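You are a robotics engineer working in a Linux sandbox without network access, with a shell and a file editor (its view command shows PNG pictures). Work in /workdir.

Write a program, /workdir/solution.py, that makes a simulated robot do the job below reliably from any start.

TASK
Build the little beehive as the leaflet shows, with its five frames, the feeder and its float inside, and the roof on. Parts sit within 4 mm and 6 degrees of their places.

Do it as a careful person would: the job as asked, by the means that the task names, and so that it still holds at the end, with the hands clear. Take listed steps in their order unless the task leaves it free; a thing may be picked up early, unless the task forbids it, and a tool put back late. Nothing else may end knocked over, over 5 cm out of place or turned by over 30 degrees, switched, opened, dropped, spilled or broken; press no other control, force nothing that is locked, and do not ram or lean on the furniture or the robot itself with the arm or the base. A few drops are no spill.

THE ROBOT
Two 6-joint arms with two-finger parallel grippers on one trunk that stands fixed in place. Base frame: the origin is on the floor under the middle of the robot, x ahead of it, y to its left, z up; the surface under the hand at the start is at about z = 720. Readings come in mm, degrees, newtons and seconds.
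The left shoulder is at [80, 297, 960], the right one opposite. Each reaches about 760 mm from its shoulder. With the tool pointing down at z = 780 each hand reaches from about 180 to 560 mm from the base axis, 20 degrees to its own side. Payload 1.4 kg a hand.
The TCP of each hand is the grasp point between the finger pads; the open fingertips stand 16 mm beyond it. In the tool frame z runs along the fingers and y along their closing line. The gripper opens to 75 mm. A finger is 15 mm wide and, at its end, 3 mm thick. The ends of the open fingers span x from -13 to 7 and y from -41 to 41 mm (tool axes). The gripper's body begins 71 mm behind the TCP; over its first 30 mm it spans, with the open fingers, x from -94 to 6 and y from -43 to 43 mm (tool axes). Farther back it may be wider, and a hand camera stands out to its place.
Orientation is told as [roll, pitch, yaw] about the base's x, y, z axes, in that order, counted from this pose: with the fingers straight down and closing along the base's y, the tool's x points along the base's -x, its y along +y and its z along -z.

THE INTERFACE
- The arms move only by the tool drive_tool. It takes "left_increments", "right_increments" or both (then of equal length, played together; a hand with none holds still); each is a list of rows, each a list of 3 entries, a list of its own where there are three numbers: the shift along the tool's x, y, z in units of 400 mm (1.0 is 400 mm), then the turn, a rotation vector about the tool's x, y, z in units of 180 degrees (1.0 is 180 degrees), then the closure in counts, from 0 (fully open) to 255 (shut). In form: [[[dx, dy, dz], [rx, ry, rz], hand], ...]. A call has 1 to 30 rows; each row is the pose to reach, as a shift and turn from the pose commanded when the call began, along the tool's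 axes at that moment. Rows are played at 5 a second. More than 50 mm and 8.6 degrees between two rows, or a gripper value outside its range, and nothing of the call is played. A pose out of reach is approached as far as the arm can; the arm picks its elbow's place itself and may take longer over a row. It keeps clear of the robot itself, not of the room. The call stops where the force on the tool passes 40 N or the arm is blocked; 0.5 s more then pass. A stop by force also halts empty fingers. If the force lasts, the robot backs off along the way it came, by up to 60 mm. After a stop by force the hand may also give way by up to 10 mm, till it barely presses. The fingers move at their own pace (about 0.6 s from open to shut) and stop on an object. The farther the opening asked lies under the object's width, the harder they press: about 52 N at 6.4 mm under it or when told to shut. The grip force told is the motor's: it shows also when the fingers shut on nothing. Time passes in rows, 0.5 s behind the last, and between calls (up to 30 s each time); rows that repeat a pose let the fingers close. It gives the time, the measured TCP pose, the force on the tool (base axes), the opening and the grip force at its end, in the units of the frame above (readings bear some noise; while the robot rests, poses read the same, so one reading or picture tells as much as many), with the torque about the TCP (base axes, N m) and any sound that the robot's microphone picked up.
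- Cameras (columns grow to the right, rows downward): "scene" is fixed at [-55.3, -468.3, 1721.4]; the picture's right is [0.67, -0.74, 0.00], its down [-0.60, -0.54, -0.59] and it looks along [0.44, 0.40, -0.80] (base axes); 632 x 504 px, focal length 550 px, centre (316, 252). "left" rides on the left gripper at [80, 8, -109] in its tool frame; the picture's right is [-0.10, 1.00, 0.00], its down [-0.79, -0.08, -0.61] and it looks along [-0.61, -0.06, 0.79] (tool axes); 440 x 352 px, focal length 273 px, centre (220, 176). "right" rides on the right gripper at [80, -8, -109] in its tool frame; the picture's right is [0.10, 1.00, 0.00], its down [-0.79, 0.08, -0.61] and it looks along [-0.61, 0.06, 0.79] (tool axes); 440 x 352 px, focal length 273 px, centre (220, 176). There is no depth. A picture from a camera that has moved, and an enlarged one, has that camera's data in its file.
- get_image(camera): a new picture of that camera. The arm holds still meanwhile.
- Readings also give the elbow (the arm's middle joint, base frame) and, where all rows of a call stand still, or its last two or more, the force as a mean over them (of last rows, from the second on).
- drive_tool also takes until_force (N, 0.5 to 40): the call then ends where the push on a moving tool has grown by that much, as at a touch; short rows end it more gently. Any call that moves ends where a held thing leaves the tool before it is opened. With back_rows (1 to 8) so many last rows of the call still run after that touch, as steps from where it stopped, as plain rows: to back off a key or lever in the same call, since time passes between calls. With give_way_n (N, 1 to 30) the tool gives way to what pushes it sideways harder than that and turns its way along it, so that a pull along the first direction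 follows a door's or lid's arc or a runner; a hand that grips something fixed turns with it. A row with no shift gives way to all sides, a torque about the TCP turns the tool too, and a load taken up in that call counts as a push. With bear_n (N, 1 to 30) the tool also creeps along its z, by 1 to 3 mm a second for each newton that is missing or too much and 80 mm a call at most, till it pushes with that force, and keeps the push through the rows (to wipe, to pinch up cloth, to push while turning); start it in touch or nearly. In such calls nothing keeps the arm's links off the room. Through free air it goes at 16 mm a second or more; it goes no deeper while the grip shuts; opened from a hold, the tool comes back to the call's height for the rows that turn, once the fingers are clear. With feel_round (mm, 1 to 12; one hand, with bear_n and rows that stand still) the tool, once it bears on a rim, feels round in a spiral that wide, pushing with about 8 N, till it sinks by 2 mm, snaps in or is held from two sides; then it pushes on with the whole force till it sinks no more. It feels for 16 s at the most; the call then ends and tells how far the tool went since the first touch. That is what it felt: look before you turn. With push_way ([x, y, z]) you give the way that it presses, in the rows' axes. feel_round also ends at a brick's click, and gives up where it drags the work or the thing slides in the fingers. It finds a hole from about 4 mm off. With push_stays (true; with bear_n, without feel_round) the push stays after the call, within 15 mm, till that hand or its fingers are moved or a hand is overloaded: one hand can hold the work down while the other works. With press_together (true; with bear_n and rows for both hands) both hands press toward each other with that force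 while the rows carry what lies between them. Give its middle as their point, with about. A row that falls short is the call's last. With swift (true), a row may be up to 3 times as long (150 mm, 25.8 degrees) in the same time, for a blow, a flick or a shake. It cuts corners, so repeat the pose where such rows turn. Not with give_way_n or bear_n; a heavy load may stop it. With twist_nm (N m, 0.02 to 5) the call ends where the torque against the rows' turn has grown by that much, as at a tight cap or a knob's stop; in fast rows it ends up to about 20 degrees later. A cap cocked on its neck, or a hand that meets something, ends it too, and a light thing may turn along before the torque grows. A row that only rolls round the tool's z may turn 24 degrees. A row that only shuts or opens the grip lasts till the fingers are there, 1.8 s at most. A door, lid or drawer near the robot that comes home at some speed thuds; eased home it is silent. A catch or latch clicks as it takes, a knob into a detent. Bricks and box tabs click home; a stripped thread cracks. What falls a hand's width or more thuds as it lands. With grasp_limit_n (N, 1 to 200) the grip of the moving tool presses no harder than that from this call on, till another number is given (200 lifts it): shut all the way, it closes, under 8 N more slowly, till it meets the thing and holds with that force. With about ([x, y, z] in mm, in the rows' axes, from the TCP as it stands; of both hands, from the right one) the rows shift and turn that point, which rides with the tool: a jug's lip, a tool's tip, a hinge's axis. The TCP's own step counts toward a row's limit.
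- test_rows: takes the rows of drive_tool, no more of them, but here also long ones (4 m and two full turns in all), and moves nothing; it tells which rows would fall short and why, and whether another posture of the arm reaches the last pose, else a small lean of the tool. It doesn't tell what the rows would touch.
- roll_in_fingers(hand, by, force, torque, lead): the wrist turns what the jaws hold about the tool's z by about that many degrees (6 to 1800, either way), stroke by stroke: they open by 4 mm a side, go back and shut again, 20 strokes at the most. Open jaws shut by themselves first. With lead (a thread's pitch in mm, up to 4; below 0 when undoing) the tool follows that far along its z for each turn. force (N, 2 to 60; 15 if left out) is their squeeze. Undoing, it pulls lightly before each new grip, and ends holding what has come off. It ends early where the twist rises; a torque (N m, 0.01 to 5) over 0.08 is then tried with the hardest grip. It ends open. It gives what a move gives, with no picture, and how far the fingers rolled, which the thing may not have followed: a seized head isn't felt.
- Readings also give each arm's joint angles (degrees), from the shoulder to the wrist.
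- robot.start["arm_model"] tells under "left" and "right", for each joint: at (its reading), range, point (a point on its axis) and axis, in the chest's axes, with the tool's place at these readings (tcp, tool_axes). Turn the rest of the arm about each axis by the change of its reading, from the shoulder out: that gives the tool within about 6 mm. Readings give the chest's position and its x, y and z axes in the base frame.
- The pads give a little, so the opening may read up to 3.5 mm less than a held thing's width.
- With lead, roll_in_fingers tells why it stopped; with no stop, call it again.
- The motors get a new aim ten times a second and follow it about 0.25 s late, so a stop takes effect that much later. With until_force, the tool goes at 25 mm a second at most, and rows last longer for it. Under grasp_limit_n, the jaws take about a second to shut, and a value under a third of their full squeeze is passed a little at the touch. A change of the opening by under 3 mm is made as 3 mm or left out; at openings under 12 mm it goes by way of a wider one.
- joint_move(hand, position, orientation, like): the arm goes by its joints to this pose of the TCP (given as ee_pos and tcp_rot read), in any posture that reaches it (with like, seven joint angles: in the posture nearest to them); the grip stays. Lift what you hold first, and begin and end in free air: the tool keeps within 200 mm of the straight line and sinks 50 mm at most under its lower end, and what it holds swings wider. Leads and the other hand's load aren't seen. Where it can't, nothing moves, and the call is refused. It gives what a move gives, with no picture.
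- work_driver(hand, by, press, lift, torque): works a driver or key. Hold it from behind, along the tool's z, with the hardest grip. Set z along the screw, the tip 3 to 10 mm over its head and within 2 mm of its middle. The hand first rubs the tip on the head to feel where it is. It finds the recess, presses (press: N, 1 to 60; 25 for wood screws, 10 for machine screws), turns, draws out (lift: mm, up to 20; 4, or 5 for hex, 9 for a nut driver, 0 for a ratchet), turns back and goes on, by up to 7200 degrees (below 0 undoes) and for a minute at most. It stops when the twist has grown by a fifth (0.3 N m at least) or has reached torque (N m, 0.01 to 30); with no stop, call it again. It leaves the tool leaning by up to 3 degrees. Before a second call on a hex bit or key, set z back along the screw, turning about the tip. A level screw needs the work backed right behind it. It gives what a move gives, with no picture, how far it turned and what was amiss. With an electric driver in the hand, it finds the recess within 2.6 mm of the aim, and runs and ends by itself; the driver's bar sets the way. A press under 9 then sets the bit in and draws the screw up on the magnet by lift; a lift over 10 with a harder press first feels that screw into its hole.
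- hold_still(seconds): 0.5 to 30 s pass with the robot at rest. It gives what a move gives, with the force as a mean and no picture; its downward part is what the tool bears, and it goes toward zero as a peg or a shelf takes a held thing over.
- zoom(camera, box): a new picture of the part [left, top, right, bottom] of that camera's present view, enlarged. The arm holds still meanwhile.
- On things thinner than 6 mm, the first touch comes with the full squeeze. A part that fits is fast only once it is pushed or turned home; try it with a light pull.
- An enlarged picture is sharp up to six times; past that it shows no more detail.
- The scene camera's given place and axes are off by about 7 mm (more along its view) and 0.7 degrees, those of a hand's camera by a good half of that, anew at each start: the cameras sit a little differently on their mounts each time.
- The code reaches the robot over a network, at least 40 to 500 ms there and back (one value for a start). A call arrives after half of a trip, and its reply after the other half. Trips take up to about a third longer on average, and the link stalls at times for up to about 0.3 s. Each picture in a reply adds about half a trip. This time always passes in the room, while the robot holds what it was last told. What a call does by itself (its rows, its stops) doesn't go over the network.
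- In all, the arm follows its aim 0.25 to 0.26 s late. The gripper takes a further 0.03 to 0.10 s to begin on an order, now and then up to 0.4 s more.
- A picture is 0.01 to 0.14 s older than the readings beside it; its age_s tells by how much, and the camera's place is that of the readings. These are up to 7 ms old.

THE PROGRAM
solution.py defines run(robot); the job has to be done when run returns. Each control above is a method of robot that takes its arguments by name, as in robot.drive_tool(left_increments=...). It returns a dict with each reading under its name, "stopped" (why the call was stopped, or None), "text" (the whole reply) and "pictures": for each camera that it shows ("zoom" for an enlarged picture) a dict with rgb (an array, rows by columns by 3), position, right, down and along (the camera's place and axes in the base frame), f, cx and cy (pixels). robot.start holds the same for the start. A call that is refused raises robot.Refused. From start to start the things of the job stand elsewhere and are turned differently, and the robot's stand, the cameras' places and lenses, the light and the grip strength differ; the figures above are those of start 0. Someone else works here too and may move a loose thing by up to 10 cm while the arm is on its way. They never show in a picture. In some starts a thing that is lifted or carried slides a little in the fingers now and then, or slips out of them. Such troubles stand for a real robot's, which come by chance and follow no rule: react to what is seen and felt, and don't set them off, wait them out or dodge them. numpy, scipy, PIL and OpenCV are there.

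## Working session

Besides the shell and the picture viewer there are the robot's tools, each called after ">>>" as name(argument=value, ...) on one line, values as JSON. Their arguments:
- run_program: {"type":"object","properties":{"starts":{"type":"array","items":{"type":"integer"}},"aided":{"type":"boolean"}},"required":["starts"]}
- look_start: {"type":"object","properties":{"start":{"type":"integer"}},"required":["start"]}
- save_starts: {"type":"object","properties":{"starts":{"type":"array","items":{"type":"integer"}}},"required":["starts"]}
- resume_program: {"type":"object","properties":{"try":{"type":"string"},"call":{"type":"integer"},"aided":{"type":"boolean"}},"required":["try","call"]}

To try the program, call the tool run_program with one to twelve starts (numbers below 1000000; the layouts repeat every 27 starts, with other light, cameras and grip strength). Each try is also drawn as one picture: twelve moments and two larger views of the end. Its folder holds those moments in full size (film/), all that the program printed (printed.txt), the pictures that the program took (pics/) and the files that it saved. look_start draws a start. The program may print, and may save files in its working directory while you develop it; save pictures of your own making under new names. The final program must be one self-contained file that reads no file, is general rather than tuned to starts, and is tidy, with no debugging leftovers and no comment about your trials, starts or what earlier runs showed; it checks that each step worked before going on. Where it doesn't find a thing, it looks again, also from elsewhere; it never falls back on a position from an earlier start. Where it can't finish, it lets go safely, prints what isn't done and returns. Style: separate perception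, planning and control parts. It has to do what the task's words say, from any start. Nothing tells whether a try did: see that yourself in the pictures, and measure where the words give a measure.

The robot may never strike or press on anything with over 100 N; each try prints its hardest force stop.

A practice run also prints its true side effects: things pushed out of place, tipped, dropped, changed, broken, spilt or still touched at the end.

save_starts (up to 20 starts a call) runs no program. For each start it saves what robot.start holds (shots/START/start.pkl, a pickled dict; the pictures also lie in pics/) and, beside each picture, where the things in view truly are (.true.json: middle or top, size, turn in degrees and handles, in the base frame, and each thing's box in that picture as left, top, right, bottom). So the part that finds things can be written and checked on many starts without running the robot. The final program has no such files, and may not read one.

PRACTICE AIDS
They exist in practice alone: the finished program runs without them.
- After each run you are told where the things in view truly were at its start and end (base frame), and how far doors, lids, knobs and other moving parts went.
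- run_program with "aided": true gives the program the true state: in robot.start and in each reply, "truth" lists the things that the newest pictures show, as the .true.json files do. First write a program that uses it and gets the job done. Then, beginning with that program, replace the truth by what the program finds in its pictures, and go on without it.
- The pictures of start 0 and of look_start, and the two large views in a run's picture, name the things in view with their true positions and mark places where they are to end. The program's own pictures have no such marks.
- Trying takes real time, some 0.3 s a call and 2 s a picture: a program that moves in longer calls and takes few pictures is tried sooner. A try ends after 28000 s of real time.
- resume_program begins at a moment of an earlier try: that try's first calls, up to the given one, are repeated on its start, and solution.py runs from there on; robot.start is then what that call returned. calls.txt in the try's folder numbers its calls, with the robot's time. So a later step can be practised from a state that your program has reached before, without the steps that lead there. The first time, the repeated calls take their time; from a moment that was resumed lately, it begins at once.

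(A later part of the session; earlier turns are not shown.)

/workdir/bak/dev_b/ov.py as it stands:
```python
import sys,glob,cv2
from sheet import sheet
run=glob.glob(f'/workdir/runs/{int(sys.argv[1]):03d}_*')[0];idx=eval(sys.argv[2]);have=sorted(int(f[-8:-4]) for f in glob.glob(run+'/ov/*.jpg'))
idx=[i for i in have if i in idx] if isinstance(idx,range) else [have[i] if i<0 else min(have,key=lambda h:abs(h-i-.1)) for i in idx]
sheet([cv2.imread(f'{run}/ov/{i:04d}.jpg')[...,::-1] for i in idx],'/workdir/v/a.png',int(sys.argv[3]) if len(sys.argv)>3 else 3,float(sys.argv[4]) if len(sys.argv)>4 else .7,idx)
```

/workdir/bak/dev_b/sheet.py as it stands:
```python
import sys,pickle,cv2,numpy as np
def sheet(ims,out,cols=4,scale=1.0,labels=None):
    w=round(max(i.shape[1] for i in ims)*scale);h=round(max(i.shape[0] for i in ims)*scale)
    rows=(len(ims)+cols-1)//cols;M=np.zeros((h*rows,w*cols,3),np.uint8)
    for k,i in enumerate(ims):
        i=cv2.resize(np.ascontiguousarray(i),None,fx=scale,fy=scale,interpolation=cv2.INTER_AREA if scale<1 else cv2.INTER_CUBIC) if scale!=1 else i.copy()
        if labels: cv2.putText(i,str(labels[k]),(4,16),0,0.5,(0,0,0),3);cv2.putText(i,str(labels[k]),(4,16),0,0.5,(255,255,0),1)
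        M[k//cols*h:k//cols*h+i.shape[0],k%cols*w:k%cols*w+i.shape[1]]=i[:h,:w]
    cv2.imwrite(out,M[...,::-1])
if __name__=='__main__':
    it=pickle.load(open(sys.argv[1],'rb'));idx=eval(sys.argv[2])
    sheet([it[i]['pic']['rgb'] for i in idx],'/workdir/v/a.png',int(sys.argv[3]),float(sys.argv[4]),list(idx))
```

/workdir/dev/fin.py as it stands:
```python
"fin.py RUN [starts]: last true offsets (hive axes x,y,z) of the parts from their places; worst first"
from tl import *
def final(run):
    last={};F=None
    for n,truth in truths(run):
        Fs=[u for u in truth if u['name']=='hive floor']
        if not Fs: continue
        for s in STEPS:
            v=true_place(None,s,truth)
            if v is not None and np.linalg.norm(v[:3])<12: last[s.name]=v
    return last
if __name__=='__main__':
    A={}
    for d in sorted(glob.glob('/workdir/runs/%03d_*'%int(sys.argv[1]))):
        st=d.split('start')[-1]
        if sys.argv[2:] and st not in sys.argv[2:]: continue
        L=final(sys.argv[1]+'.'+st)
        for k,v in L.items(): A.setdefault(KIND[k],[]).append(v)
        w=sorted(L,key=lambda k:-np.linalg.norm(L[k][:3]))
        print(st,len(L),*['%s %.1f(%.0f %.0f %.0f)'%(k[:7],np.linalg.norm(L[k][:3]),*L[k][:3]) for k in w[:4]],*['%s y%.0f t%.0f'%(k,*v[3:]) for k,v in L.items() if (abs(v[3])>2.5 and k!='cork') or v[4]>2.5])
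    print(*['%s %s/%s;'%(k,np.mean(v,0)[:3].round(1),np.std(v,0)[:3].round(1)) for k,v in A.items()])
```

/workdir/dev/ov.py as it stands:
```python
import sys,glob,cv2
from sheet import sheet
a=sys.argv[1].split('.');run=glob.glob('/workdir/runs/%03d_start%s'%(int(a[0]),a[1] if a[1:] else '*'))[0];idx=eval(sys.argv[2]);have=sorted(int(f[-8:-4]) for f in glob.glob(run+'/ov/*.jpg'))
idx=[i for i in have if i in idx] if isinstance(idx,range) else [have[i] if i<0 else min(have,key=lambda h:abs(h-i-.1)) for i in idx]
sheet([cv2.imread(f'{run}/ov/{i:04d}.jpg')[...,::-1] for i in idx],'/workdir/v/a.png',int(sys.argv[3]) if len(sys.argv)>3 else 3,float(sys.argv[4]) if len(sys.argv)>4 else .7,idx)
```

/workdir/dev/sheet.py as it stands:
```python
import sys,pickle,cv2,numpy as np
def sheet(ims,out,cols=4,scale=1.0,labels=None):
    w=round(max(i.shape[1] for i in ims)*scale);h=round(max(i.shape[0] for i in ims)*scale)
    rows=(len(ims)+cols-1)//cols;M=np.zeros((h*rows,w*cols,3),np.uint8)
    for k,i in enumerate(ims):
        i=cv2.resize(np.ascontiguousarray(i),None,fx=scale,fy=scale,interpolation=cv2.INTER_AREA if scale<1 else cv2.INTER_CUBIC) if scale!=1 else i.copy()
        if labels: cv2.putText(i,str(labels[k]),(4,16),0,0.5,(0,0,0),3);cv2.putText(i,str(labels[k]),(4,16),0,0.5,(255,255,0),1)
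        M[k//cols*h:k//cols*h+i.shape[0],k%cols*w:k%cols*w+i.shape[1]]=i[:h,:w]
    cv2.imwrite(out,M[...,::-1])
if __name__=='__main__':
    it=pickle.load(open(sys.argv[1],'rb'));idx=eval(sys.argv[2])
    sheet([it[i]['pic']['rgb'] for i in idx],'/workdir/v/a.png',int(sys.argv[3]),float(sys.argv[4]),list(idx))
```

>>> run_program(starts=[108,109,110,111,112,113,114,116,117,118,119,121], aided=true)

```text
start 108: the program ran to its end; ended at 1486 s after 851 calls; force stops 0; side effects: none; picture: runs/041_start108/film.png
truly, at the start (base frame, mm): hive floor middle [484.0, 206.0, 785.0], turned 179.0 degrees; hive end wall middle [475.0, 580.0, 785.0], turned -90.0 degrees; hive end wall middle [475.0, 543.0, 785.0], turned -90.0 degrees; hive front wall middle [475.0, 499.0, 785.0], turned 0.0 degrees; hive back wall middle [475.0, 446.0, 785.0], turned 0.0 degrees; notched runner middle [475.0, 403.0, 743.0], turned 0.0 degrees; notched runner middle [475.0, 370.0, 743.0], turned 0.0 degrees; comb frame middle [505.0, 28.0, 774.0], turned -90.0 degrees; comb frame middle [505.0, -12.0, 774.0], turned -90.0 degrees; comb frame middle [505.0, -52.0, 774.0], turned -90.0 degrees; comb frame middle [505.0, -92.0, 774.0], turned -90.0 degrees; comb frame middle [505.0, -132.0, 774.0], turned -90.0 degrees; syrup feeder middle [505.0, -172.0, 774.0], turned -90.0 degrees; feeder float middle [348.0, -11.0, 726.0], turned -3.0 degrees; entrance block middle [309.0, 352.0, 735.0], turned -97.0 degrees; crown board middle [557.0, 755.0, 734.0], turned 158.0 degrees
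truly, at the end (base frame, mm): hive floor middle [354.0, 169.0, 785.0], turned -166.0 degrees; hive end wall middle [256.0, 122.0, 792.0], turned -166.0 degrees; hive front wall middle [342.0, 217.0, 792.0], turned 14.0 degrees; crown board middle [358.0, 149.0, 859.0], turned 15.0 degrees; feed hole cork middle [358.0, 150.0, 858.0], turned 29.0 degrees; hive roof middle [359.0, 150.0, 867.0], turned -165.0 degrees
58 the cork has been moved
390 the runner 2 has slipped out of the fingers
done

start 109: the program ran to its end; ended at 1001 s after 804 calls; force stops 0; side effects: none; picture: runs/041_start109/film.png
truly, at the start (base frame, mm): hive floor middle [475.0, 43.0, 785.0], turned -81.0 degrees; hive end wall middle [525.0, 430.0, 785.0], turned -90.0 degrees; hive end wall middle [525.0, 393.0, 785.0], turned -90.0 degrees; hive front wall middle [525.0, 349.0, 785.0], turned 0.0 degrees; hive back wall middle [525.0, 296.0, 785.0], turned 0.0 degrees; notched runner middle [525.0, 253.0, 743.0], turned 0.0 degrees; notched runner middle [525.0, 220.0, 743.0], turned 0.0 degrees; comb frame middle [555.0, -122.0, 774.0], turned -90.0 degrees; comb frame middle [555.0, -162.0, 774.0], turned -90.0 degrees; comb frame middle [555.0, -202.0, 774.0], turned -90.0 degrees; comb frame middle [555.0, -242.0, 774.0], turned -90.0 degrees; comb frame middle [555.0, -282.0, 774.0], turned -90.0 degrees; syrup feeder middle [555.0, -322.0, 774.0], turned -90.0 degrees; feeder float middle [355.0, -189.0, 726.0], turned -141.0 degrees; entrance block middle [338.0, 241.0, 735.0], turned 118.0 degrees; crown board middle [493.0, 624.0, 734.0], turned -132.0 degrees
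truly, at the end (base frame, mm): hive floor middle [403.0, 19.0, 785.0], turned -174.0 degrees; hive back wall middle [413.0, -69.0, 792.0], turned -174.0 degrees; comb frame middle [420.0, 2.0, 794.0], turned 6.0 degrees; comb frame middle [391.0, -1.0, 794.0], turned 6.0 degrees; crown board middle [405.0, 0.0, 859.0], turned -174.0 degrees; feed hole cork middle [405.0, 0.0, 858.0], turned -125.0 degrees; hive roof middle [404.0, 0.0, 867.0], turned 7.0 degrees
done

start 110: the program ran to its end; ended at 1174 s after 753 calls; force stops 0; side effects: none; picture: runs/041_start110/film.png
truly, at the start (base frame, mm): hive floor middle [441.0, 185.0, 785.0], turned 97.0 degrees; hive end wall middle [475.0, 580.0, 785.0], turned -90.0 degrees; hive end wall middle [475.0, 543.0, 785.0], turned -90.0 degrees; hive front wall middle [475.0, 500.0, 785.0], turned 0.0 degrees; hive back wall middle [475.0, 447.0, 785.0], turned 0.0 degrees; notched runner middle [475.0, 403.0, 743.0], turned 0.0 degrees; notched runner middle [475.0, 370.0, 743.0], turned 0.0 degrees; comb frame middle [505.0, 28.0, 774.0], turned -90.0 degrees; comb frame middle [505.0, -12.0, 774.0], turned -90.0 degrees; comb frame middle [505.0, -52.0, 774.0], turned -90.0 degrees; comb frame middle [505.0, -92.0, 774.0], turned -90.0 degrees; comb frame middle [505.0, -132.0, 774.0], turned -90.0 degrees; syrup feeder middle [505.0, -172.0, 774.0], turned -90.0 degrees; feeder float middle [291.0, -266.0, 726.0], turned 158.0 degrees; entrance block middle [291.0, 600.0, 735.0], turned 76.0 degrees; crown board middle [513.0, 765.0, 734.0], turned 152.0 degrees
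truly, at the end (base frame, mm): hive floor middle [351.0, 205.0, 785.0], turned -152.0 degrees; hive end wall middle [266.0, 140.0, 792.0], turned -152.0 degrees; hive back wall middle [394.0, 128.0, 792.0], turned -152.0 degrees; crown board middle [361.0, 189.0, 859.0], turned 28.0 degrees; feed hole cork middle [361.0, 189.0, 858.0], turned -139.0 degrees; hive roof middle [361.0, 189.0, 867.0], turned 28.0 degrees
done

start 111: the program ran to its end; ended at 1251 s after 879 calls; force stops 0; side effects: none; picture: runs/041_start111/film.png
truly, at the start (base frame, mm): hive floor middle [409.0, 161.0, 785.0], turned 170.0 degrees; hive end wall middle [425.0, 530.0, 785.0], turned -90.0 degrees; hive end wall middle [425.0, 493.0, 785.0], turned -90.0 degrees; hive front wall middle [425.0, 450.0, 785.0], turned 0.0 degrees; hive back wall middle [425.0, 397.0, 785.0], turned 0.0 degrees; notched runner middle [425.0, 353.0, 743.0], turned 0.0 degrees; notched runner middle [425.0, 320.0, 743.0], turned 0.0 degrees; comb frame middle [455.0, -22.0, 774.0], turned -90.0 degrees; comb frame middle [455.0, -62.0, 774.0], turned -90.0 degrees; comb frame middle [455.0, -102.0, 774.0], turned -90.0 degrees; comb frame middle [455.0, -142.0, 774.0], turned -90.0 degrees; comb frame middle [455.0, -182.0, 774.0], turned -90.0 degrees; syrup feeder middle [455.0, -222.0, 774.0], turned -90.0 degrees; feeder float middle [278.0, -261.0, 726.0], turned 108.0 degrees; entrance block middle [230.0, 275.0, 735.0], turned 112.0 degrees; crown board middle [573.0, 744.0, 734.0], turned -155.0 degrees
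truly, at the end (base frame, mm): hive floor middle [339.0, 126.0, 785.0], turned -151.0 degrees; hive end wall middle [255.0, 57.0, 792.0], turned -151.0 degrees; hive front wall middle [316.0, 171.0, 792.0], turned 29.0 degrees; entrance block middle [306.0, 185.0, 750.0], turned -151.0 degrees; crown board middle [348.0, 109.0, 859.0], turned -151.0 degrees; feed hole cork middle [348.0, 109.0, 858.0], turned 27.0 degrees; hive roof middle [348.0, 110.0, 867.0], turned 29.0 degrees
done

start 112: the program ran to its end; ended at 862 s after 700 calls; force stops 0; side effects: none; picture: runs/041_start112/film.png
truly, at the start (base frame, mm): hive floor middle [420.0, 146.0, 785.0], turned -95.0 degrees; hive end wall middle [425.0, 530.0, 785.0], turned -90.0 degrees; hive end wall middle [425.0, 493.0, 785.0], turned -90.0 degrees; hive front wall middle [425.0, 449.0, 785.0], turned 0.0 degrees; hive back wall middle [425.0, 396.0, 785.0], turned 0.0 degrees; notched runner middle [425.0, 353.0, 743.0], turned 0.0 degrees; notched runner middle [425.0, 320.0, 743.0], turned 0.0 degrees; comb frame middle [455.0, -22.0, 774.0], turned -90.0 degrees; comb frame middle [455.0, -62.0, 774.0], turned -90.0 degrees; comb frame middle [455.0, -102.0, 774.0], turned -90.0 degrees; comb frame middle [455.0, -142.0, 774.0], turned -90.0 degrees; comb frame middle [455.0, -182.0, 774.0], turned -90.0 degrees; syrup feeder middle [455.0, -222.0, 774.0], turned -90.0 degrees; feeder float middle [279.0, -66.0, 726.0], turned 123.0 degrees; entrance block middle [241.0, 377.0, 735.0], turned -153.0 degrees; crown board middle [479.0, 719.0, 734.0], turned 161.0 degrees
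truly, at the end (base frame, mm): hive floor middle [416.0, 148.0, 785.0], turned -94.0 degrees; hive end wall middle [430.0, 40.0, 792.0], turned -94.0 degrees; hive front wall middle [366.0, 151.0, 792.0], turned 86.0 degrees; entrance block middle [348.0, 153.0, 750.0], turned 86.0 degrees; crown board middle [435.0, 146.0, 859.0], turned 86.0 degrees; feed hole cork middle [435.0, 146.0, 858.0], turned -158.0 degrees; hive roof middle [436.0, 147.0, 867.0], turned -94.0 degrees
done

start 113: the program ran to its end; ended at 1059 s after 802 calls; force stops 0; side effects: none; picture: runs/041_start113/film.png
truly, at the start (base frame, mm): hive floor middle [293.0, 14.0, 785.0], turned -86.0 degrees; hive end wall middle [375.0, 380.0, 785.0], turned -90.0 degrees; hive end wall middle [375.0, 343.0, 785.0], turned -90.0 degrees; hive front wall middle [375.0, 299.0, 785.0], turned 0.0 degrees; hive back wall middle [375.0, 246.0, 785.0], turned 0.0 degrees; comb frame middle [405.0, -172.0, 774.0], turned -90.0 degrees; comb frame middle [405.0, -212.0, 774.0], turned -90.0 degrees; comb frame middle [405.0, -252.0, 774.0], turned -90.0 degrees; comb frame middle [405.0, -292.0, 774.0], turned -90.0 degrees; comb frame middle [405.0, -332.0, 774.0], turned -90.0 degrees; syrup feeder middle [405.0, -372.0, 774.0], turned -90.0 degrees; feeder float middle [247.0, -292.0, 726.0], turned -180.0 degrees; entrance block middle [193.0, 360.0, 735.0], turned -31.0 degrees; crown board middle [442.0, 559.0, 734.0], turned -117.0 degrees; feed hole cork middle [489.0, -77.0, 732.0], turned -171.0 degrees; hive roof middle [446.0, -584.0, 754.0], turned -170.0 degrees
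truly, at the end (base frame, mm): hive floor middle [327.0, 13.0, 785.0], turned -164.0 degrees; hive end wall middle [230.0, -36.0, 792.0], turned -164.0 degrees; hive front wall middle [313.0, 61.0, 792.0], turned 16.0 degrees; comb frame middle [348.0, -2.0, 794.0], turned 16.0 degrees; entrance block middle [308.0, 78.0, 750.0], turned 16.0 degrees; crown board middle [333.0, -5.0, 859.0], turned -164.0 degrees; hive roof middle [332.0, -5.0, 867.0], turned -164.0 degrees
688 the float stays 4.4 mm and 0.3 degrees from its place
688 the float stays 4.4 mm and 0.3 degrees from its place
done

start 114: the program ran to its end; ended at 1443 s after 923 calls; force stops 0; side effects: none; picture: runs/041_start114/film.png
truly, at the start (base frame, mm): hive floor middle [373.0, 181.0, 785.0], turned -91.0 degrees; hive end wall middle [375.0, 580.0, 785.0], turned -90.0 degrees; hive end wall middle [375.0, 543.0, 785.0], turned -90.0 degrees; hive front wall middle [375.0, 500.0, 785.0], turned 0.0 degrees; hive back wall middle [375.0, 447.0, 785.0], turned 0.0 degrees; notched runner middle [375.0, 403.0, 743.0], turned 0.0 degrees; notched runner middle [375.0, 370.0, 743.0], turned 0.0 degrees; comb frame middle [405.0, 28.0, 774.0], turned -90.0 degrees; comb frame middle [405.0, -12.0, 774.0], turned -90.0 degrees; comb frame middle [405.0, -52.0, 774.0], turned -90.0 degrees; comb frame middle [405.0, -92.0, 774.0], turned -90.0 degrees; comb frame middle [405.0, -132.0, 774.0], turned -90.0 degrees; syrup feeder middle [405.0, -172.0, 774.0], turned -90.0 degrees; feeder float middle [211.0, -1.0, 726.0], turned 29.0 degrees; entrance block middle [187.0, 105.0, 735.0], turned 57.0 degrees; crown board middle [370.0, 747.0, 734.0], turned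 31.0 degrees
truly, at the end (base frame, mm): hive floor middle [316.0, 176.0, 785.0], turned -178.0 degrees; hive end wall middle [210.0, 154.0, 792.0], turned -178.0 degrees; hive back wall middle [317.0, 87.0, 792.0], turned -178.0 degrees; crown board middle [317.0, 157.0, 859.0], turned -178.0 degrees; feed hole cork middle [317.0, 157.0, 858.0], turned -124.0 degrees; hive roof middle [317.0, 158.0, 867.0], turned 2.0 degrees
273 no way to bring the entrance block to its place
303 no way to bring the entrance block to its place
335 no way to bring the entrance block to its place
348 the left hand didn't get where it was sent: it fell short
375 no way to bring the entrance block to its place
done

start 116: the program ran to its end; ended at 1202 s after 926 calls; force stops 0; side effects: none; picture: runs/041_start116/film.png
truly, at the start (base frame, mm): hive floor middle [400.0, 49.0, 785.0], turned -100.0 degrees; hive end wall middle [375.0, 430.0, 785.0], turned -90.0 degrees; hive end wall middle [375.0, 393.0, 785.0], turned -90.0 degrees; hive front wall middle [375.0, 349.0, 785.0], turned 0.0 degrees; hive back wall middle [375.0, 296.0, 785.0], turned 0.0 degrees; notched runner middle [375.0, 253.0, 743.0], turned 0.0 degrees; notched runner middle [375.0, 220.0, 743.0], turned 0.0 degrees; comb frame middle [405.0, -122.0, 774.0], turned -90.0 degrees; comb frame middle [405.0, -162.0, 774.0], turned -90.0 degrees; comb frame middle [405.0, -202.0, 774.0], turned -90.0 degrees; comb frame middle [405.0, -242.0, 774.0], turned -90.0 degrees; comb frame middle [405.0, -282.0, 774.0], turned -90.0 degrees; syrup feeder middle [405.0, -322.0, 774.0], turned -90.0 degrees; feeder float middle [215.0, -296.0, 726.0], turned -119.0 degrees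; entrance block middle [187.0, 229.0, 735.0], turned 114.0 degrees; crown board middle [373.0, 632.0, 734.0], turned 35.0 degrees
truly, at the end (base frame, mm): hive floor middle [394.0, 52.0, 785.0], turned -98.0 degrees; hive end wall middle [428.0, 155.0, 792.0], turned -98.0 degrees; hive front wall middle [344.0, 59.0, 792.0], turned 82.0 degrees; crown board middle [413.0, 48.0, 859.0], turned -98.0 degrees; feed hole cork middle [412.0, 47.0, 858.0], turned 21.0 degrees; hive roof middle [413.0, 49.0, 867.0], turned -98.0 degrees
done

start 117: the program ran to its end; ended at 1275 s after 780 calls; force stops 0; side effects: none; picture: runs/041_start117/film.png
truly, at the start (base frame, mm): hive floor middle [514.0, 162.0, 785.0], turned 105.0 degrees; hive end wall middle [475.0, 530.0, 785.0], turned -90.0 degrees; hive end wall middle [475.0, 493.0, 785.0], turned -90.0 degrees; hive front wall middle [475.0, 449.0, 785.0], turned 0.0 degrees; hive back wall middle [475.0, 396.0, 785.0], turned 0.0 degrees; notched runner middle [475.0, 353.0, 743.0], turned 0.0 degrees; notched runner middle [475.0, 320.0, 743.0], turned 0.0 degrees; comb frame middle [505.0, -22.0, 774.0], turned -90.0 degrees; comb frame middle [505.0, -62.0, 774.0], turned -90.0 degrees; comb frame middle [505.0, -102.0, 774.0], turned -90.0 degrees; comb frame middle [505.0, -142.0, 774.0], turned -90.0 degrees; comb frame middle [505.0, -182.0, 774.0], turned -90.0 degrees; syrup feeder middle [505.0, -222.0, 774.0], turned -90.0 degrees; feeder float middle [333.0, 31.0, 726.0], turned -28.0 degrees; entrance block middle [321.0, 479.0, 735.0], turned -152.0 degrees; crown board middle [415.0, 715.0, 734.0], turned 37.0 degrees
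truly, at the end (base frame, mm): hive floor middle [385.0, 139.0, 785.0], turned -93.0 degrees; hive end wall middle [411.0, 244.0, 792.0], turned -93.0 degrees; hive front wall middle [335.0, 142.0, 792.0], turned 87.0 degrees; entrance block middle [318.0, 143.0, 750.0], turned 87.0 degrees; crown board middle [405.0, 138.0, 859.0], turned 87.0 degrees; feed hole cork middle [405.0, 138.0, 858.0], turned -152.0 degrees; hive roof middle [404.0, 139.0, 867.0], turned 87.0 degrees
130 the other arm is in the left hand's way
done

start 118: the program ran to its end; ended at 969 s after 472 calls; force stops 0; side effects: none; picture: runs/041_start118/film.png
truly, at the start (base frame, mm): hive floor middle [520.0, 43.0, 785.0], turned -83.0 degrees; hive end wall middle [525.0, 430.0, 785.0], turned -90.0 degrees; hive end wall middle [525.0, 393.0, 785.0], turned -90.0 degrees; hive front wall middle [525.0, 350.0, 785.0], turned 0.0 degrees; hive back wall middle [525.0, 297.0, 785.0], turned 0.0 degrees; notched runner middle [525.0, 253.0, 743.0], turned 0.0 degrees; notched runner middle [525.0, 220.0, 743.0], turned 0.0 degrees; comb frame middle [555.0, -122.0, 774.0], turned -90.0 degrees; comb frame middle [555.0, -162.0, 774.0], turned -90.0 degrees; comb frame middle [555.0, -202.0, 774.0], turned -90.0 degrees; comb frame middle [555.0, -242.0, 774.0], turned -90.0 degrees; comb frame middle [555.0, -282.0, 774.0], turned -90.0 degrees; syrup feeder middle [555.0, -322.0, 774.0], turned -90.0 degrees; feeder float middle [335.0, -220.0, 726.0], turned -25.0 degrees; entrance block middle [320.0, 325.0, 735.0], turned 88.0 degrees; crown board middle [456.0, 599.0, 734.0], turned 8.0 degrees
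truly, at the end (base frame, mm): hive floor middle [383.0, 13.0, 785.0], turned -89.0 degrees; hive end wall middle [401.0, 119.0, 792.0], turned -89.0 degrees; hive end wall middle [406.0, -92.0, 792.0], turned -89.0 degrees; hive front wall middle [333.0, 11.0, 792.0], turned 91.0 degrees; hive back wall middle [472.0, 13.0, 792.0], turned -89.0 degrees; notched runner middle [339.0, 12.0, 828.0], turned -89.0 degrees; notched runner middle [466.0, 13.0, 828.0], turned -89.0 degrees; comb frame middle [555.0, -122.0, 774.0], turned -90.0 degrees; comb frame middle [555.0, -162.0, 774.0], turned -90.0 degrees; comb frame middle [555.0, -202.0, 774.0], turned -90.0 degrees; comb frame middle [555.0, -242.0, 774.0], turned -90.0 degrees; comb frame middle [555.0, -282.0, 774.0], turned -90.0 degrees; syrup feeder middle [555.0, -322.0, 774.0], turned -90.0 degrees; feeder float middle [335.0, -220.0, 726.0], turned -25.0 degrees; entrance block middle [315.0, 12.0, 750.0], turned -89.0 degrees; crown board middle [456.0, 599.0, 734.0], turned 8.0 degrees
53 the cork has been moved
56 the cork has been moved
231 the floor has been moved
386 the left hand didn't get where it was sent: it fell short
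400 the fingers didn't shut on the floor
414 the fingers didn't shut on the floor
428 the fingers didn't shut on the floor
442 the fingers didn't shut on the floor
456 the fingers didn't shut on the floor
468 the fingers didn't shut on the floor
469 FAILED frame 1 Trouble("the frame 1 isn't in its place")

start 119: the program ran to its end; ended at 1254 s after 854 calls; force stops 0; side effects: none; picture: runs/041_start119/film.png
truly, at the start (base frame, mm): hive floor middle [451.0, 100.0, 785.0], turned -95.0 degrees; hive end wall middle [475.0, 480.0, 785.0], turned -90.0 degrees; hive end wall middle [475.0, 443.0, 785.0], turned -90.0 degrees; hive front wall middle [475.0, 400.0, 785.0], turned 0.0 degrees; hive back wall middle [475.0, 347.0, 785.0], turned 0.0 degrees; notched runner middle [475.0, 303.0, 743.0], turned 0.0 degrees; notched runner middle [475.0, 270.0, 743.0], turned 0.0 degrees; comb frame middle [505.0, -72.0, 774.0], turned -90.0 degrees; comb frame middle [505.0, -112.0, 774.0], turned -90.0 degrees; comb frame middle [505.0, -152.0, 774.0], turned -90.0 degrees; comb frame middle [505.0, -192.0, 774.0], turned -90.0 degrees; comb frame middle [505.0, -232.0, 774.0], turned -90.0 degrees; syrup feeder middle [505.0, -272.0, 774.0], turned -90.0 degrees; feeder float middle [378.0, -124.0, 726.0], turned -169.0 degrees; entrance block middle [276.0, 158.0, 735.0], turned 50.0 degrees; crown board middle [457.0, 654.0, 734.0], turned 38.0 degrees
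truly, at the end (base frame, mm): hive floor middle [366.0, 80.0, 785.0], turned -160.0 degrees; hive end wall middle [274.0, 24.0, 792.0], turned -160.0 degrees; hive front wall middle [349.0, 128.0, 792.0], turned 20.0 degrees; hive back wall middle [399.0, -2.0, 792.0], turned -160.0 degrees; crown board middle [374.0, 64.0, 859.0], turned 20.0 degrees; feed hole cork middle [374.0, 64.0, 858.0], turned 93.0 degrees; hive roof middle [373.0, 64.0, 867.0], turned -160.0 degrees
392 the runner 2 has slipped out of the fingers
806 the roof has slipped out of the fingers
done

start 121: the program ran to its end; ended at 1053 s after 729 calls; force stops 0; side effects: none; picture: runs/041_start121/film.png
truly, at the start (base frame, mm): hive floor middle [353.0, 139.0, 785.0], turned -88.0 degrees; hive end wall middle [375.0, 530.0, 785.0], turned -90.0 degrees; hive end wall middle [375.0, 493.0, 785.0], turned -90.0 degrees; hive front wall middle [375.0, 449.0, 785.0], turned 0.0 degrees; hive back wall middle [375.0, 396.0, 785.0], turned 0.0 degrees; notched runner middle [375.0, 353.0, 743.0], turned 0.0 degrees; notched runner middle [375.0, 320.0, 743.0], turned 0.0 degrees; comb frame middle [405.0, -22.0, 774.0], turned -90.0 degrees; comb frame middle [405.0, -62.0, 774.0], turned -90.0 degrees; comb frame middle [405.0, -102.0, 774.0], turned -90.0 degrees; comb frame middle [405.0, -142.0, 774.0], turned -90.0 degrees; comb frame middle [405.0, -182.0, 774.0], turned -90.0 degrees; syrup feeder middle [405.0, -222.0, 774.0], turned -90.0 degrees; feeder float middle [262.0, -97.0, 726.0], turned -138.0 degrees; entrance block middle [205.0, 145.0, 735.0], turned 99.0 degrees; crown board middle [331.0, 718.0, 734.0], turned 96.0 degrees
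truly, at the end (base frame, mm): hive floor middle [402.0, 153.0, 785.0], turned -95.0 degrees; hive end wall middle [433.0, 257.0, 792.0], turned -95.0 degrees; hive front wall middle [352.0, 158.0, 792.0], turned 85.0 degrees; entrance block middle [335.0, 160.0, 750.0], turned 85.0 degrees; crown board middle [422.0, 151.0, 859.0], turned 85.0 degrees; feed hole cork middle [422.0, 151.0, 858.0], turned 70.0 degrees; hive roof middle [421.0, 152.0, 867.0], turned -95.0 degrees
done
```

```bash
cd /workdir; awk '$1>=366 && $1<=416' runs/041_start118/log.txt | cut -c1-220; awk '$1>=374 && $1<=402' runs/041_start118/looks.txt | grep drive | cut -c1-200; cd dev;  OMP_NUM_THREADS=1 python3 fin.py 41
```

```text
368 pushed -0.5 -0.2 1.0 0.1 0.3 -0.2
372 choose runner 2 0.76/282 0.75/272
372 placed 1.3 0.5 -0.1 -4.5 0.1 -0.1
372 TRUE runner 2 1.4 2.2 0.1 0.0 6.0
372 == frame 1 t=1016
372 site 6 398.9 -17.5 -103.5 []
379 reach end wall 2 -0.7 0.2 0.4 -0.1 -0.1 -0.2
384 NOTE seek floor
386 PRINT the left hand didn't get where it was sent: it fell short
386 site 4 419.6 13.5 -67.9 []
390 NOTE hidden floor
398 reach floor 0.5 0.3 -0.0 -0.1 0.2 0.0
400 PRINT the fingers didn't shut on the floor
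401 site 4 419.6 13.5 -67.9 []
404 NOTE hidden floor
412 reach floor 0.1 -0.2 0.4 0.1 -0.1 0.3
414 PRINT the fingers didn't shut on the floor
415 site 4 419.6 13.5 -67.9 []
374 drive left 3 [377.1, 55.6, 898.5] [3.1, -0.9, 0.1] 22.3  []
375 drive left 20 [446.3, 135.6, 890.4] [-0.9, -1.1, 3.2] 22.3  []
377 drive left 2 [446.7, 136.7, 873.9] [0.7, -0.4, 2.2] 22.3  []
378 drive left 5 [446.2, 134.5, 848.4] [-0.2, 1.5, 3.0] 22.3  []
380 drive left 3 [446.4, 134.9, 848.6] [-1.0, -0.1, -0.3] 9.2  []
381 drive left 12 [418.1, 119.3, 847.0] [-6.9, 20.8, 10.6] 11.0  []
382 drive left 3 [417.0, 116.0, 845.1] [-2.5, 12.0, 3.8] 23.0  []
383 drive left 4 [407.2, 105.6, 875.5] [-1.4, 5.6, -4.5] 22.3  []
385 drive left 10 [408.9, 92.0, 995.2] [-0.3, -0.9, -3.0] 22.1  []
386 drive left 23 [227.4, 604.7, 1067.8] [0.5, 1.0, -2.1] 22.1  []
387 drive left 3 [227.1, 605.0, 1068.3] [1.1, 1.1, -0.9] 43.9  []
388 drive left 23 [351.4, 153.9, 877.2] [-0.7, 0.7, 1.0] 43.9  []
391 drive right 30 [302.5, -118.0, 963.0] [1.9, 2.9, 1.0] 75.0  []
392 drive right 2 [276.4, -92.5, 954.2] [-0.8, -1.2, -1.4] 75.0  []
394 drive right 30 [197.1, -574.1, 1108.1] [0.0, 1.6, -2.7] 75.0  []
395 drive right 2 [161.1, -585.1, 1117.6] [-1.5, 2.2, -4.6] 75.0  []
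396 drive left 1 [354.7, 154.1, 865.7] [-1.6, -0.3, 1.0] 43.9  []
397 drive left 5 [354.4, 156.2, 839.9] [-0.9, 0.7, 1.8] 43.9  []
399 drive left 3 [355.0, 156.8, 838.9] [-0.2, -0.8, -0.7] 0.0  []
400 drive left 3 [354.9, 156.7, 838.8] [0.7, 0.0, 0.0] 43.9  []
401 drive left 4 [355.3, 157.5, 877.2] [0.7, -1.2, -1.3] 43.9  []
402 drive left 1 [356.1, 156.6, 881.1] [3.5, -1.9, -0.5] 43.9  []
108 15 end wal 2.8(0 3 -0) entranc 2.3(1 2 0) crown b 1.6(1 1 0) end wal 1.4(1 1 -0)
109 15 entranc 2.1(1 2 0) feeder 1.8(-2 -1 0) frame 2 1.3(-1 -0 0) float 1.2(1 1 -0)
110 15 back wa 2.0(-2 -1 -0) end wal 1.8(-1 -2 -0) frame 4 1.7(-1 2 0) float 1.7(-2 -0 -0)
111 17 float 3.1(-1 -3 -0) frame 3 2.3(-1 2 0) frame 5 1.9(-2 -1 0) end wal 1.9(1 1 -0)
112 15 end wal 2.5(0 2 -0) frame 4 1.8(1 1 1) frame 3 1.7(1 1 1) frame 2 1.7(1 1 1)
113 15 entranc 1.6(0 2 0) frame 3 1.6(-1 1 0) end wal 1.4(0 1 -0) frame 4 1.3(-1 1 0)
114 15 back wa 2.1(2 0 -0) runner  1.9(2 -0 0) feeder 1.7(-0 -2 0) end wal 1.6(-0 2 -0)
116 17 cork 2.6(2 -1 0) float 2.0(-2 -1 -0) runner  1.9(-1 2 0) entranc 1.7(-1 2 0) runner 2 y0 t3
117 15 entranc 2.3(-0 2 0) end wal 1.5(-0 1 -0) frame 1 1.4(1 1 0) end wal 1.4(0 1 -0)
118 7 end wal 2.3(-1 2 -0) back wa 1.6(2 0 -0) runner  1.5(1 -0 0) entranc 1.3(-0 1 0)
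119 16 back wa 3.0(-3 -1 -0) cork 2.5(-2 -1 0) crown b 2.5(-2 -1 0) frame 3 2.3(-2 -1 0)
121 17 frame 1 2.8(-0 2 1) end wal 2.7(-0 3 -0) frame 2 2.5(-0 2 1) entranc 2.3(-1 2 0) runner 2 y0 t5
end wall [ 0.   0.8 -0.2]/[0.6 1.2 0. ]; back wall [-0.2 -0.3 -0.2]/[1.4 0.4 0. ]; front wall [ 0.   0.5 -0.2]/[0.8 0.4 0. ]; entrance block [-0.1  1.5  0.3]/[0.6 0.5 0. ]; runner [-0.1  0.2  0.1]/[0.9 0.7 0. ]; frame [-0.4  0.4  0.5]/[0.7 0.8 0.4]; feeder [-0.6 -0.3  0.3]/[0.6 0.8 0.3]; float [-0.7 -0.1 -0. ]/[0.8 1.1 0. ]; crown board [-0.1  0.2  0.3]/[0.9 0.7 0. ]; cork [ 0.3 -0.2  0.5]/[1.6 0.9 0. ]; roof [-0.1 -0.2  0.5]/[0.4 0.4 0. ];
```

```bash
cd /workdir/dev; awk '$1>=376 && $1<=398' ../runs/041_start118/looks.txt | grep -v drive | cut -c1-260; OMP_NUM_THREADS=1 python3 tl.py 41.118 "hive floor" base;  OMP_NUM_THREADS=1 python3 ov.py 41.118 "[379,384,389,390,393,398]" 3 0.8
```

```text
376 left camera 273 wall rack:0.90/21 back wall:0.80/244 end wall 2:0.81/60 runner rack:0.82/33 runner 1:0.78/117 runner 2:0.93/13 frame 1:0.72/20 frame 2:0.82/25 frame 3:0.84/21 frame 4:0.82/7 floor:0.79/78
379 left camera 273 wall rack:0.87/18 back wall:0.70/157 front wall:0.86/55 end wall 2:0.66/38 runner rack:0.81/49 runner 1:0.81/87 floor:0.80/120
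384 left camera 273 wall rack:0.89/26 back wall:0.42/252 front wall:0.26/105 end wall 1:0.11/13 end wall 2:0.08/66 runner rack:0.82/46 runner 1:0.47/107 runner 2:0.13/21 frame 1:0.02/8 frame 2:0.53/8 frame 3:0.48/14 frame 4:0.81/13 frame 5:0.76/6 floor:0.03/17
389 left camera 273 wall rack:0.93/59 runner rack:0.79/61 frame rack:0.06/23 frame 1:0.03/62 frame 2:0.24/33 frame 3:0.67/24 frame 4:0.78/11 cork:0.17/33
390 scene camera 957 wall rack:0.84/36 runner rack:0.77/63 frame rack:0.84/67 frame 1:0.75/92 frame 2:0.82/92 frame 3:0.74/93 frame 4:0.75/97 frame 5:0.79/96 feeder:0.79/89 roof:0.81/22 float:0.82/38 cork:0.02/22
393 right camera 273 wall rack:0.42/48 runner rack:0.02/44 crown board:0.72/49 cork:0.00/11
398 left camera 273 wall rack:0.92/50 runner rack:0.82/53 frame rack:0.01/18 frame 1:0.02/42 frame 2:0.01/11 frame 3:0.18/8 cork:0.16/38
41.118 3:(520 43 785 y-83 t0) 70:(417 23 785 y-83 t0) 231:(415 36 785 y77 t0) 384:(391 17 793 y87 t4) 389:(383 13 785 y-89 t0)
```

View /workdir/v/a.png

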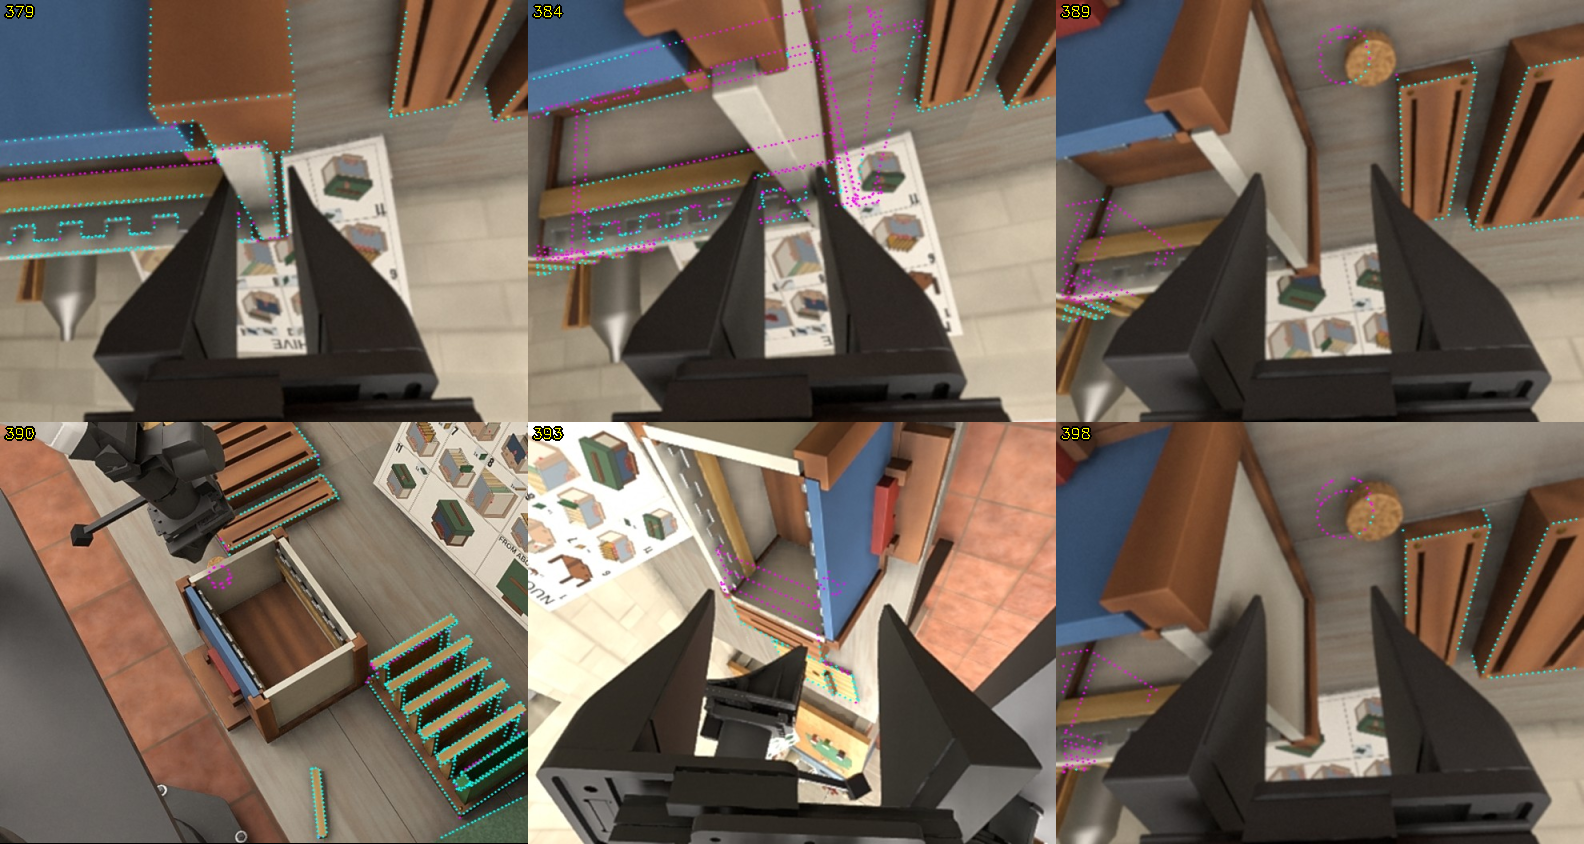

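```bash
cd /workdir; awk '($1>=50 && $1<=72) || ($1>=215 && $1<=246)' runs/041_start118/log.txt | cut -c1-220; awk '$1>=220 && $1<=236' runs/041_start118/looks.txt | grep drive | cut -c1-200; echo; awk '$1>=255 && $1<=420' runs/041_start114/log.txt | grep -v "align\|reach\|watch" | cut -c1-200; grep -H "slid " runs/041_*/log.txt | cut -c10-90
```

```text
53 NOTE seek cork
53 PRINT the cork has been moved
54 site 7 443.6 46.3 -83.4 ['cork']
54 aside cork left 522 334.4 425.0
56 NOTE seek cork
56 PRINT the cork has been moved
57 site 8 428.5 26.3 -83.4 []
63 reach floor 1.1 1.7 0.1 -0.2 0.0 -0.1
65 reach floor -0.3 0.9 0.1 -0.2 -0.0 -0.2
70 slid floor 0.7 2.7 0.0 -0.0 -0.0 0.0
70 plan end wall 1 left 23
71 watch right 0.67 best 0.67 scene 1.50
215 down 0.6 -0.2 0.2 0.1 -0.1 -0.0
219 choose back wall 0.88/707 0.88/712
219 placed 0.5 -0.0 0.2 0.3 0.0 0.1
219 TRUE back wall 1.8 -0.5 -0.2 0.0 0.0
219 == front wall t=615
219 site 12 401.9 5.5 -173.4 []
226 reach floor 0.1 0.4 0.2 0.2 -0.0 0.1
231 PRINT the floor has been moved
231 plan front wall left 35
232 watch right 0.85 best 0.68 scene 4.82
238 reach front wall 0.2 -1.8 -0.7 0.0 0.2 0.3
240 reach front wall -2.6 -1.5 -3.5 0.0 -0.3 0.3
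242 reach front wall 1.8 -0.3 2.4 0.1 0.3 -0.0
245 in hand 9.7 0.0 -0.2 1.8 -0.2 0.1 -0.1
220 drive right 24 [165.3, -583.8, 1117.4] [-0.3, 0.9, -2.0] 75.0  []
221 drive left 3 [511.0, 53.8, 895.1] [-3.8, 0.9, 0.4] 44.4  []
222 drive left 13 [337.2, 115.7, 879.6] [2.6, -1.3, 0.4] 44.4  []
224 drive left 2 [337.1, 114.6, 865.7] [-0.5, 0.5, 0.7] 44.4  []
225 drive left 5 [336.6, 116.2, 838.4] [1.8, -1.4, 0.1] 44.4  []
227 drive left 3 [337.4, 116.2, 838.2] [-1.5, 1.2, 0.0] 21.9  []
228 drive left 30 [413.3, 158.7, 835.4] [-2.2, 16.7, 11.0] 23.7  []
229 drive left 3 [417.6, 143.2, 836.6] [-0.8, 5.0, 1.3] 43.9  []
230 drive left 6 [416.0, 118.7, 879.0] [0.7, -1.0, -2.1] 43.7  []
232 drive right 18 [161.2, -33.3, 1125.2] [0.4, 1.5, 2.4] 75.0  []
233 drive left 3 [419.0, 116.3, 881.9] [-1.5, 1.1, -0.6] 27.6  []
234 drive left 7 [553.8, 353.9, 881.5] [3.4, 0.8, 1.0] 27.6  []
236 drive left 2 [549.5, 356.1, 863.5] [7.4, 1.1, -0.4] 27.6  []

255 choose front wall 0.73/834 0.74/829
255 placed 0.2 0.3 -0.1 0.0 0.0 -0.1
255 TRUE front wall -0.0 0.4 -0.2 0.0 0.0
255 == entrance block t=586
255 site 1 333.3 199.0 -139.0 []
255 aside entrance block right 330 288.0 -225.0
267 in hand 11.2 -0.3 0.0 -0.2 0.0 -0.3 0.0
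273 PRINT no way to bring the entrance block to its place
274 site 5 348.3 159.0 -169.0 []
286 slid end wall 1 0.3 -7.8 0.0 0.0 0.0 4.0
286 aside entrance block right 315 288.0 -175.0
297 in hand 11.2 -0.1 0.1 -0.5 -0.0 -0.0 0.1
303 PRINT no way to bring the entrance block to its place
304 site 13 316.5 206.5 75.0 []
318 slid end wall 2 -3.8 4.7 0.0 0.0 -0.0 4.7
318 aside entrance block right 15 288.0 -225.0
329 in hand 11.4 0.0 0.0 -0.2 -0.0 -0.3 0.0
335 PRINT no way to bring the entrance block to its place
336 site 6 326.0 194.1 29.7 []
347 slid end wall 2 1.5 2.2 0.0 -0.0 0.0 5.0
347 aside entrance block right 315 288.0 -175.0
348 PRINT the left hand didn't get where it was sent: it fell short
348 site 2 326.2 186.7 24.7 []
358 slid end wall 2 1.4 4.7 0.0 -0.0 0.0 3.8
358 aside entrance block right 315 288.0 -175.0
369 in hand 11.2 -0.5 0.2 0.6 -0.0 -0.0 0.2
375 PRINT no way to bring the entrance block to its place
376 site 18 310.5 151.6 178.5 []
391 slid end wall 2 -3.6 -6.6 -0.0 0.0 0.0 -2.1
391 aside entrance block right 15 288.0 -225.0
402 in hand 11.2 1.1 0.0 -0.7 -0.0 -0.5 0.1
408 plan entrance block left 34
start108/log.txt:86 slid floor -0.9 -7.5 0.0 0.0 -0.0 -1.0
start109/log.txt:60 slid floor -0.1 5.2 0.0 -0.0 0.0 0.5
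start109/log.txt:210 slid floor -11.1 5.5 0.0 0.0 -0.0 3.7
start109/log.txt:372 slid end wall 1 -0.1 4.1 0.1 0.0 -0.0 2.4
start110/log.txt:63 slid floor -4.9 -2.6 0.0 0.0 0.0 -1.4
start110/log.txt:248 slid end wall 1 0.6 -0.1 0.0 0.0 -0.0 2.7
start111/log.txt:96 slid floor 0.3 4.0 0.0 0.0 -0.0 -1.2
start112/log.txt:63 slid floor -3.6 11.1 -0.0 -0.0 -0.0 1.2
start113/log.txt:124 slid floor -4.6 2.5 0.1 0.0 -0.0 1.9
start114/log.txt:87 slid floor -2.7 2.5 0.0 0.0 -0.0 2.3
start114/log.txt:286 slid end wall 1 0.3 -7.8 0.0 0.0 0.0 4.0
start114/log.txt:318 slid end wall 2 -3.8 4.7 0.0 0.0 -0.0 4.7
start114/log.txt:347 slid end wall 2 1.5 2.2 0.0 -0.0 0.0 5.0
start114/log.txt:358 slid end wall 2 1.4 4.7 0.0 -0.0 0.0 3.8
start114/log.txt:391 slid end wall 2 -3.6 -6.6 -0.0 0.0 0.0 -2.1
start114/log.txt:794 slid end wall 1 0.4 3.6 -0.0 -0.0 -0.0 -4.5
start116/log.txt:130 slid floor -3.8 12.8 0.0 -0.0 0.0 1.3
start116/log.txt:235 slid floor -4.0 9.5 0.0 -0.0 0.0 1.5
start116/log.txt:360 slid end wall 2 -9.1 -0.9 -0.0 0.0 -0.0 -0.1
start117/log.txt:96 slid floor -4.4 -1.7 0.0 -0.0 0.0 -1.3
start117/log.txt:207 slid floor -7.6 16.0 0.1 0.0 -0.0 2.7
start118/log.txt:70 slid floor 0.7 2.7 0.0 -0.0 -0.0 0.0
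start119/log.txt:86 slid floor -3.3 15.1 0.0 -0.0 -0.0 1.3
start119/log.txt:204 slid floor -1.4 14.1 0.0 -0.0 0.0 0.7
start119/log.txt:276 slid floor -8.9 2.2 0.1 0.0 0.0 3.5
start121/log.txt:71 slid floor 2.7 -2.8 0.1 -0.0 -0.0 1.1
start121/log.txt:175 slid floor -7.6 12.4 0.0 -0.0 0.0 2.0
start121/log.txt:259 slid end wall 2 -8.3 -0.6 0.0 0.0 -0.0 -0.1
```

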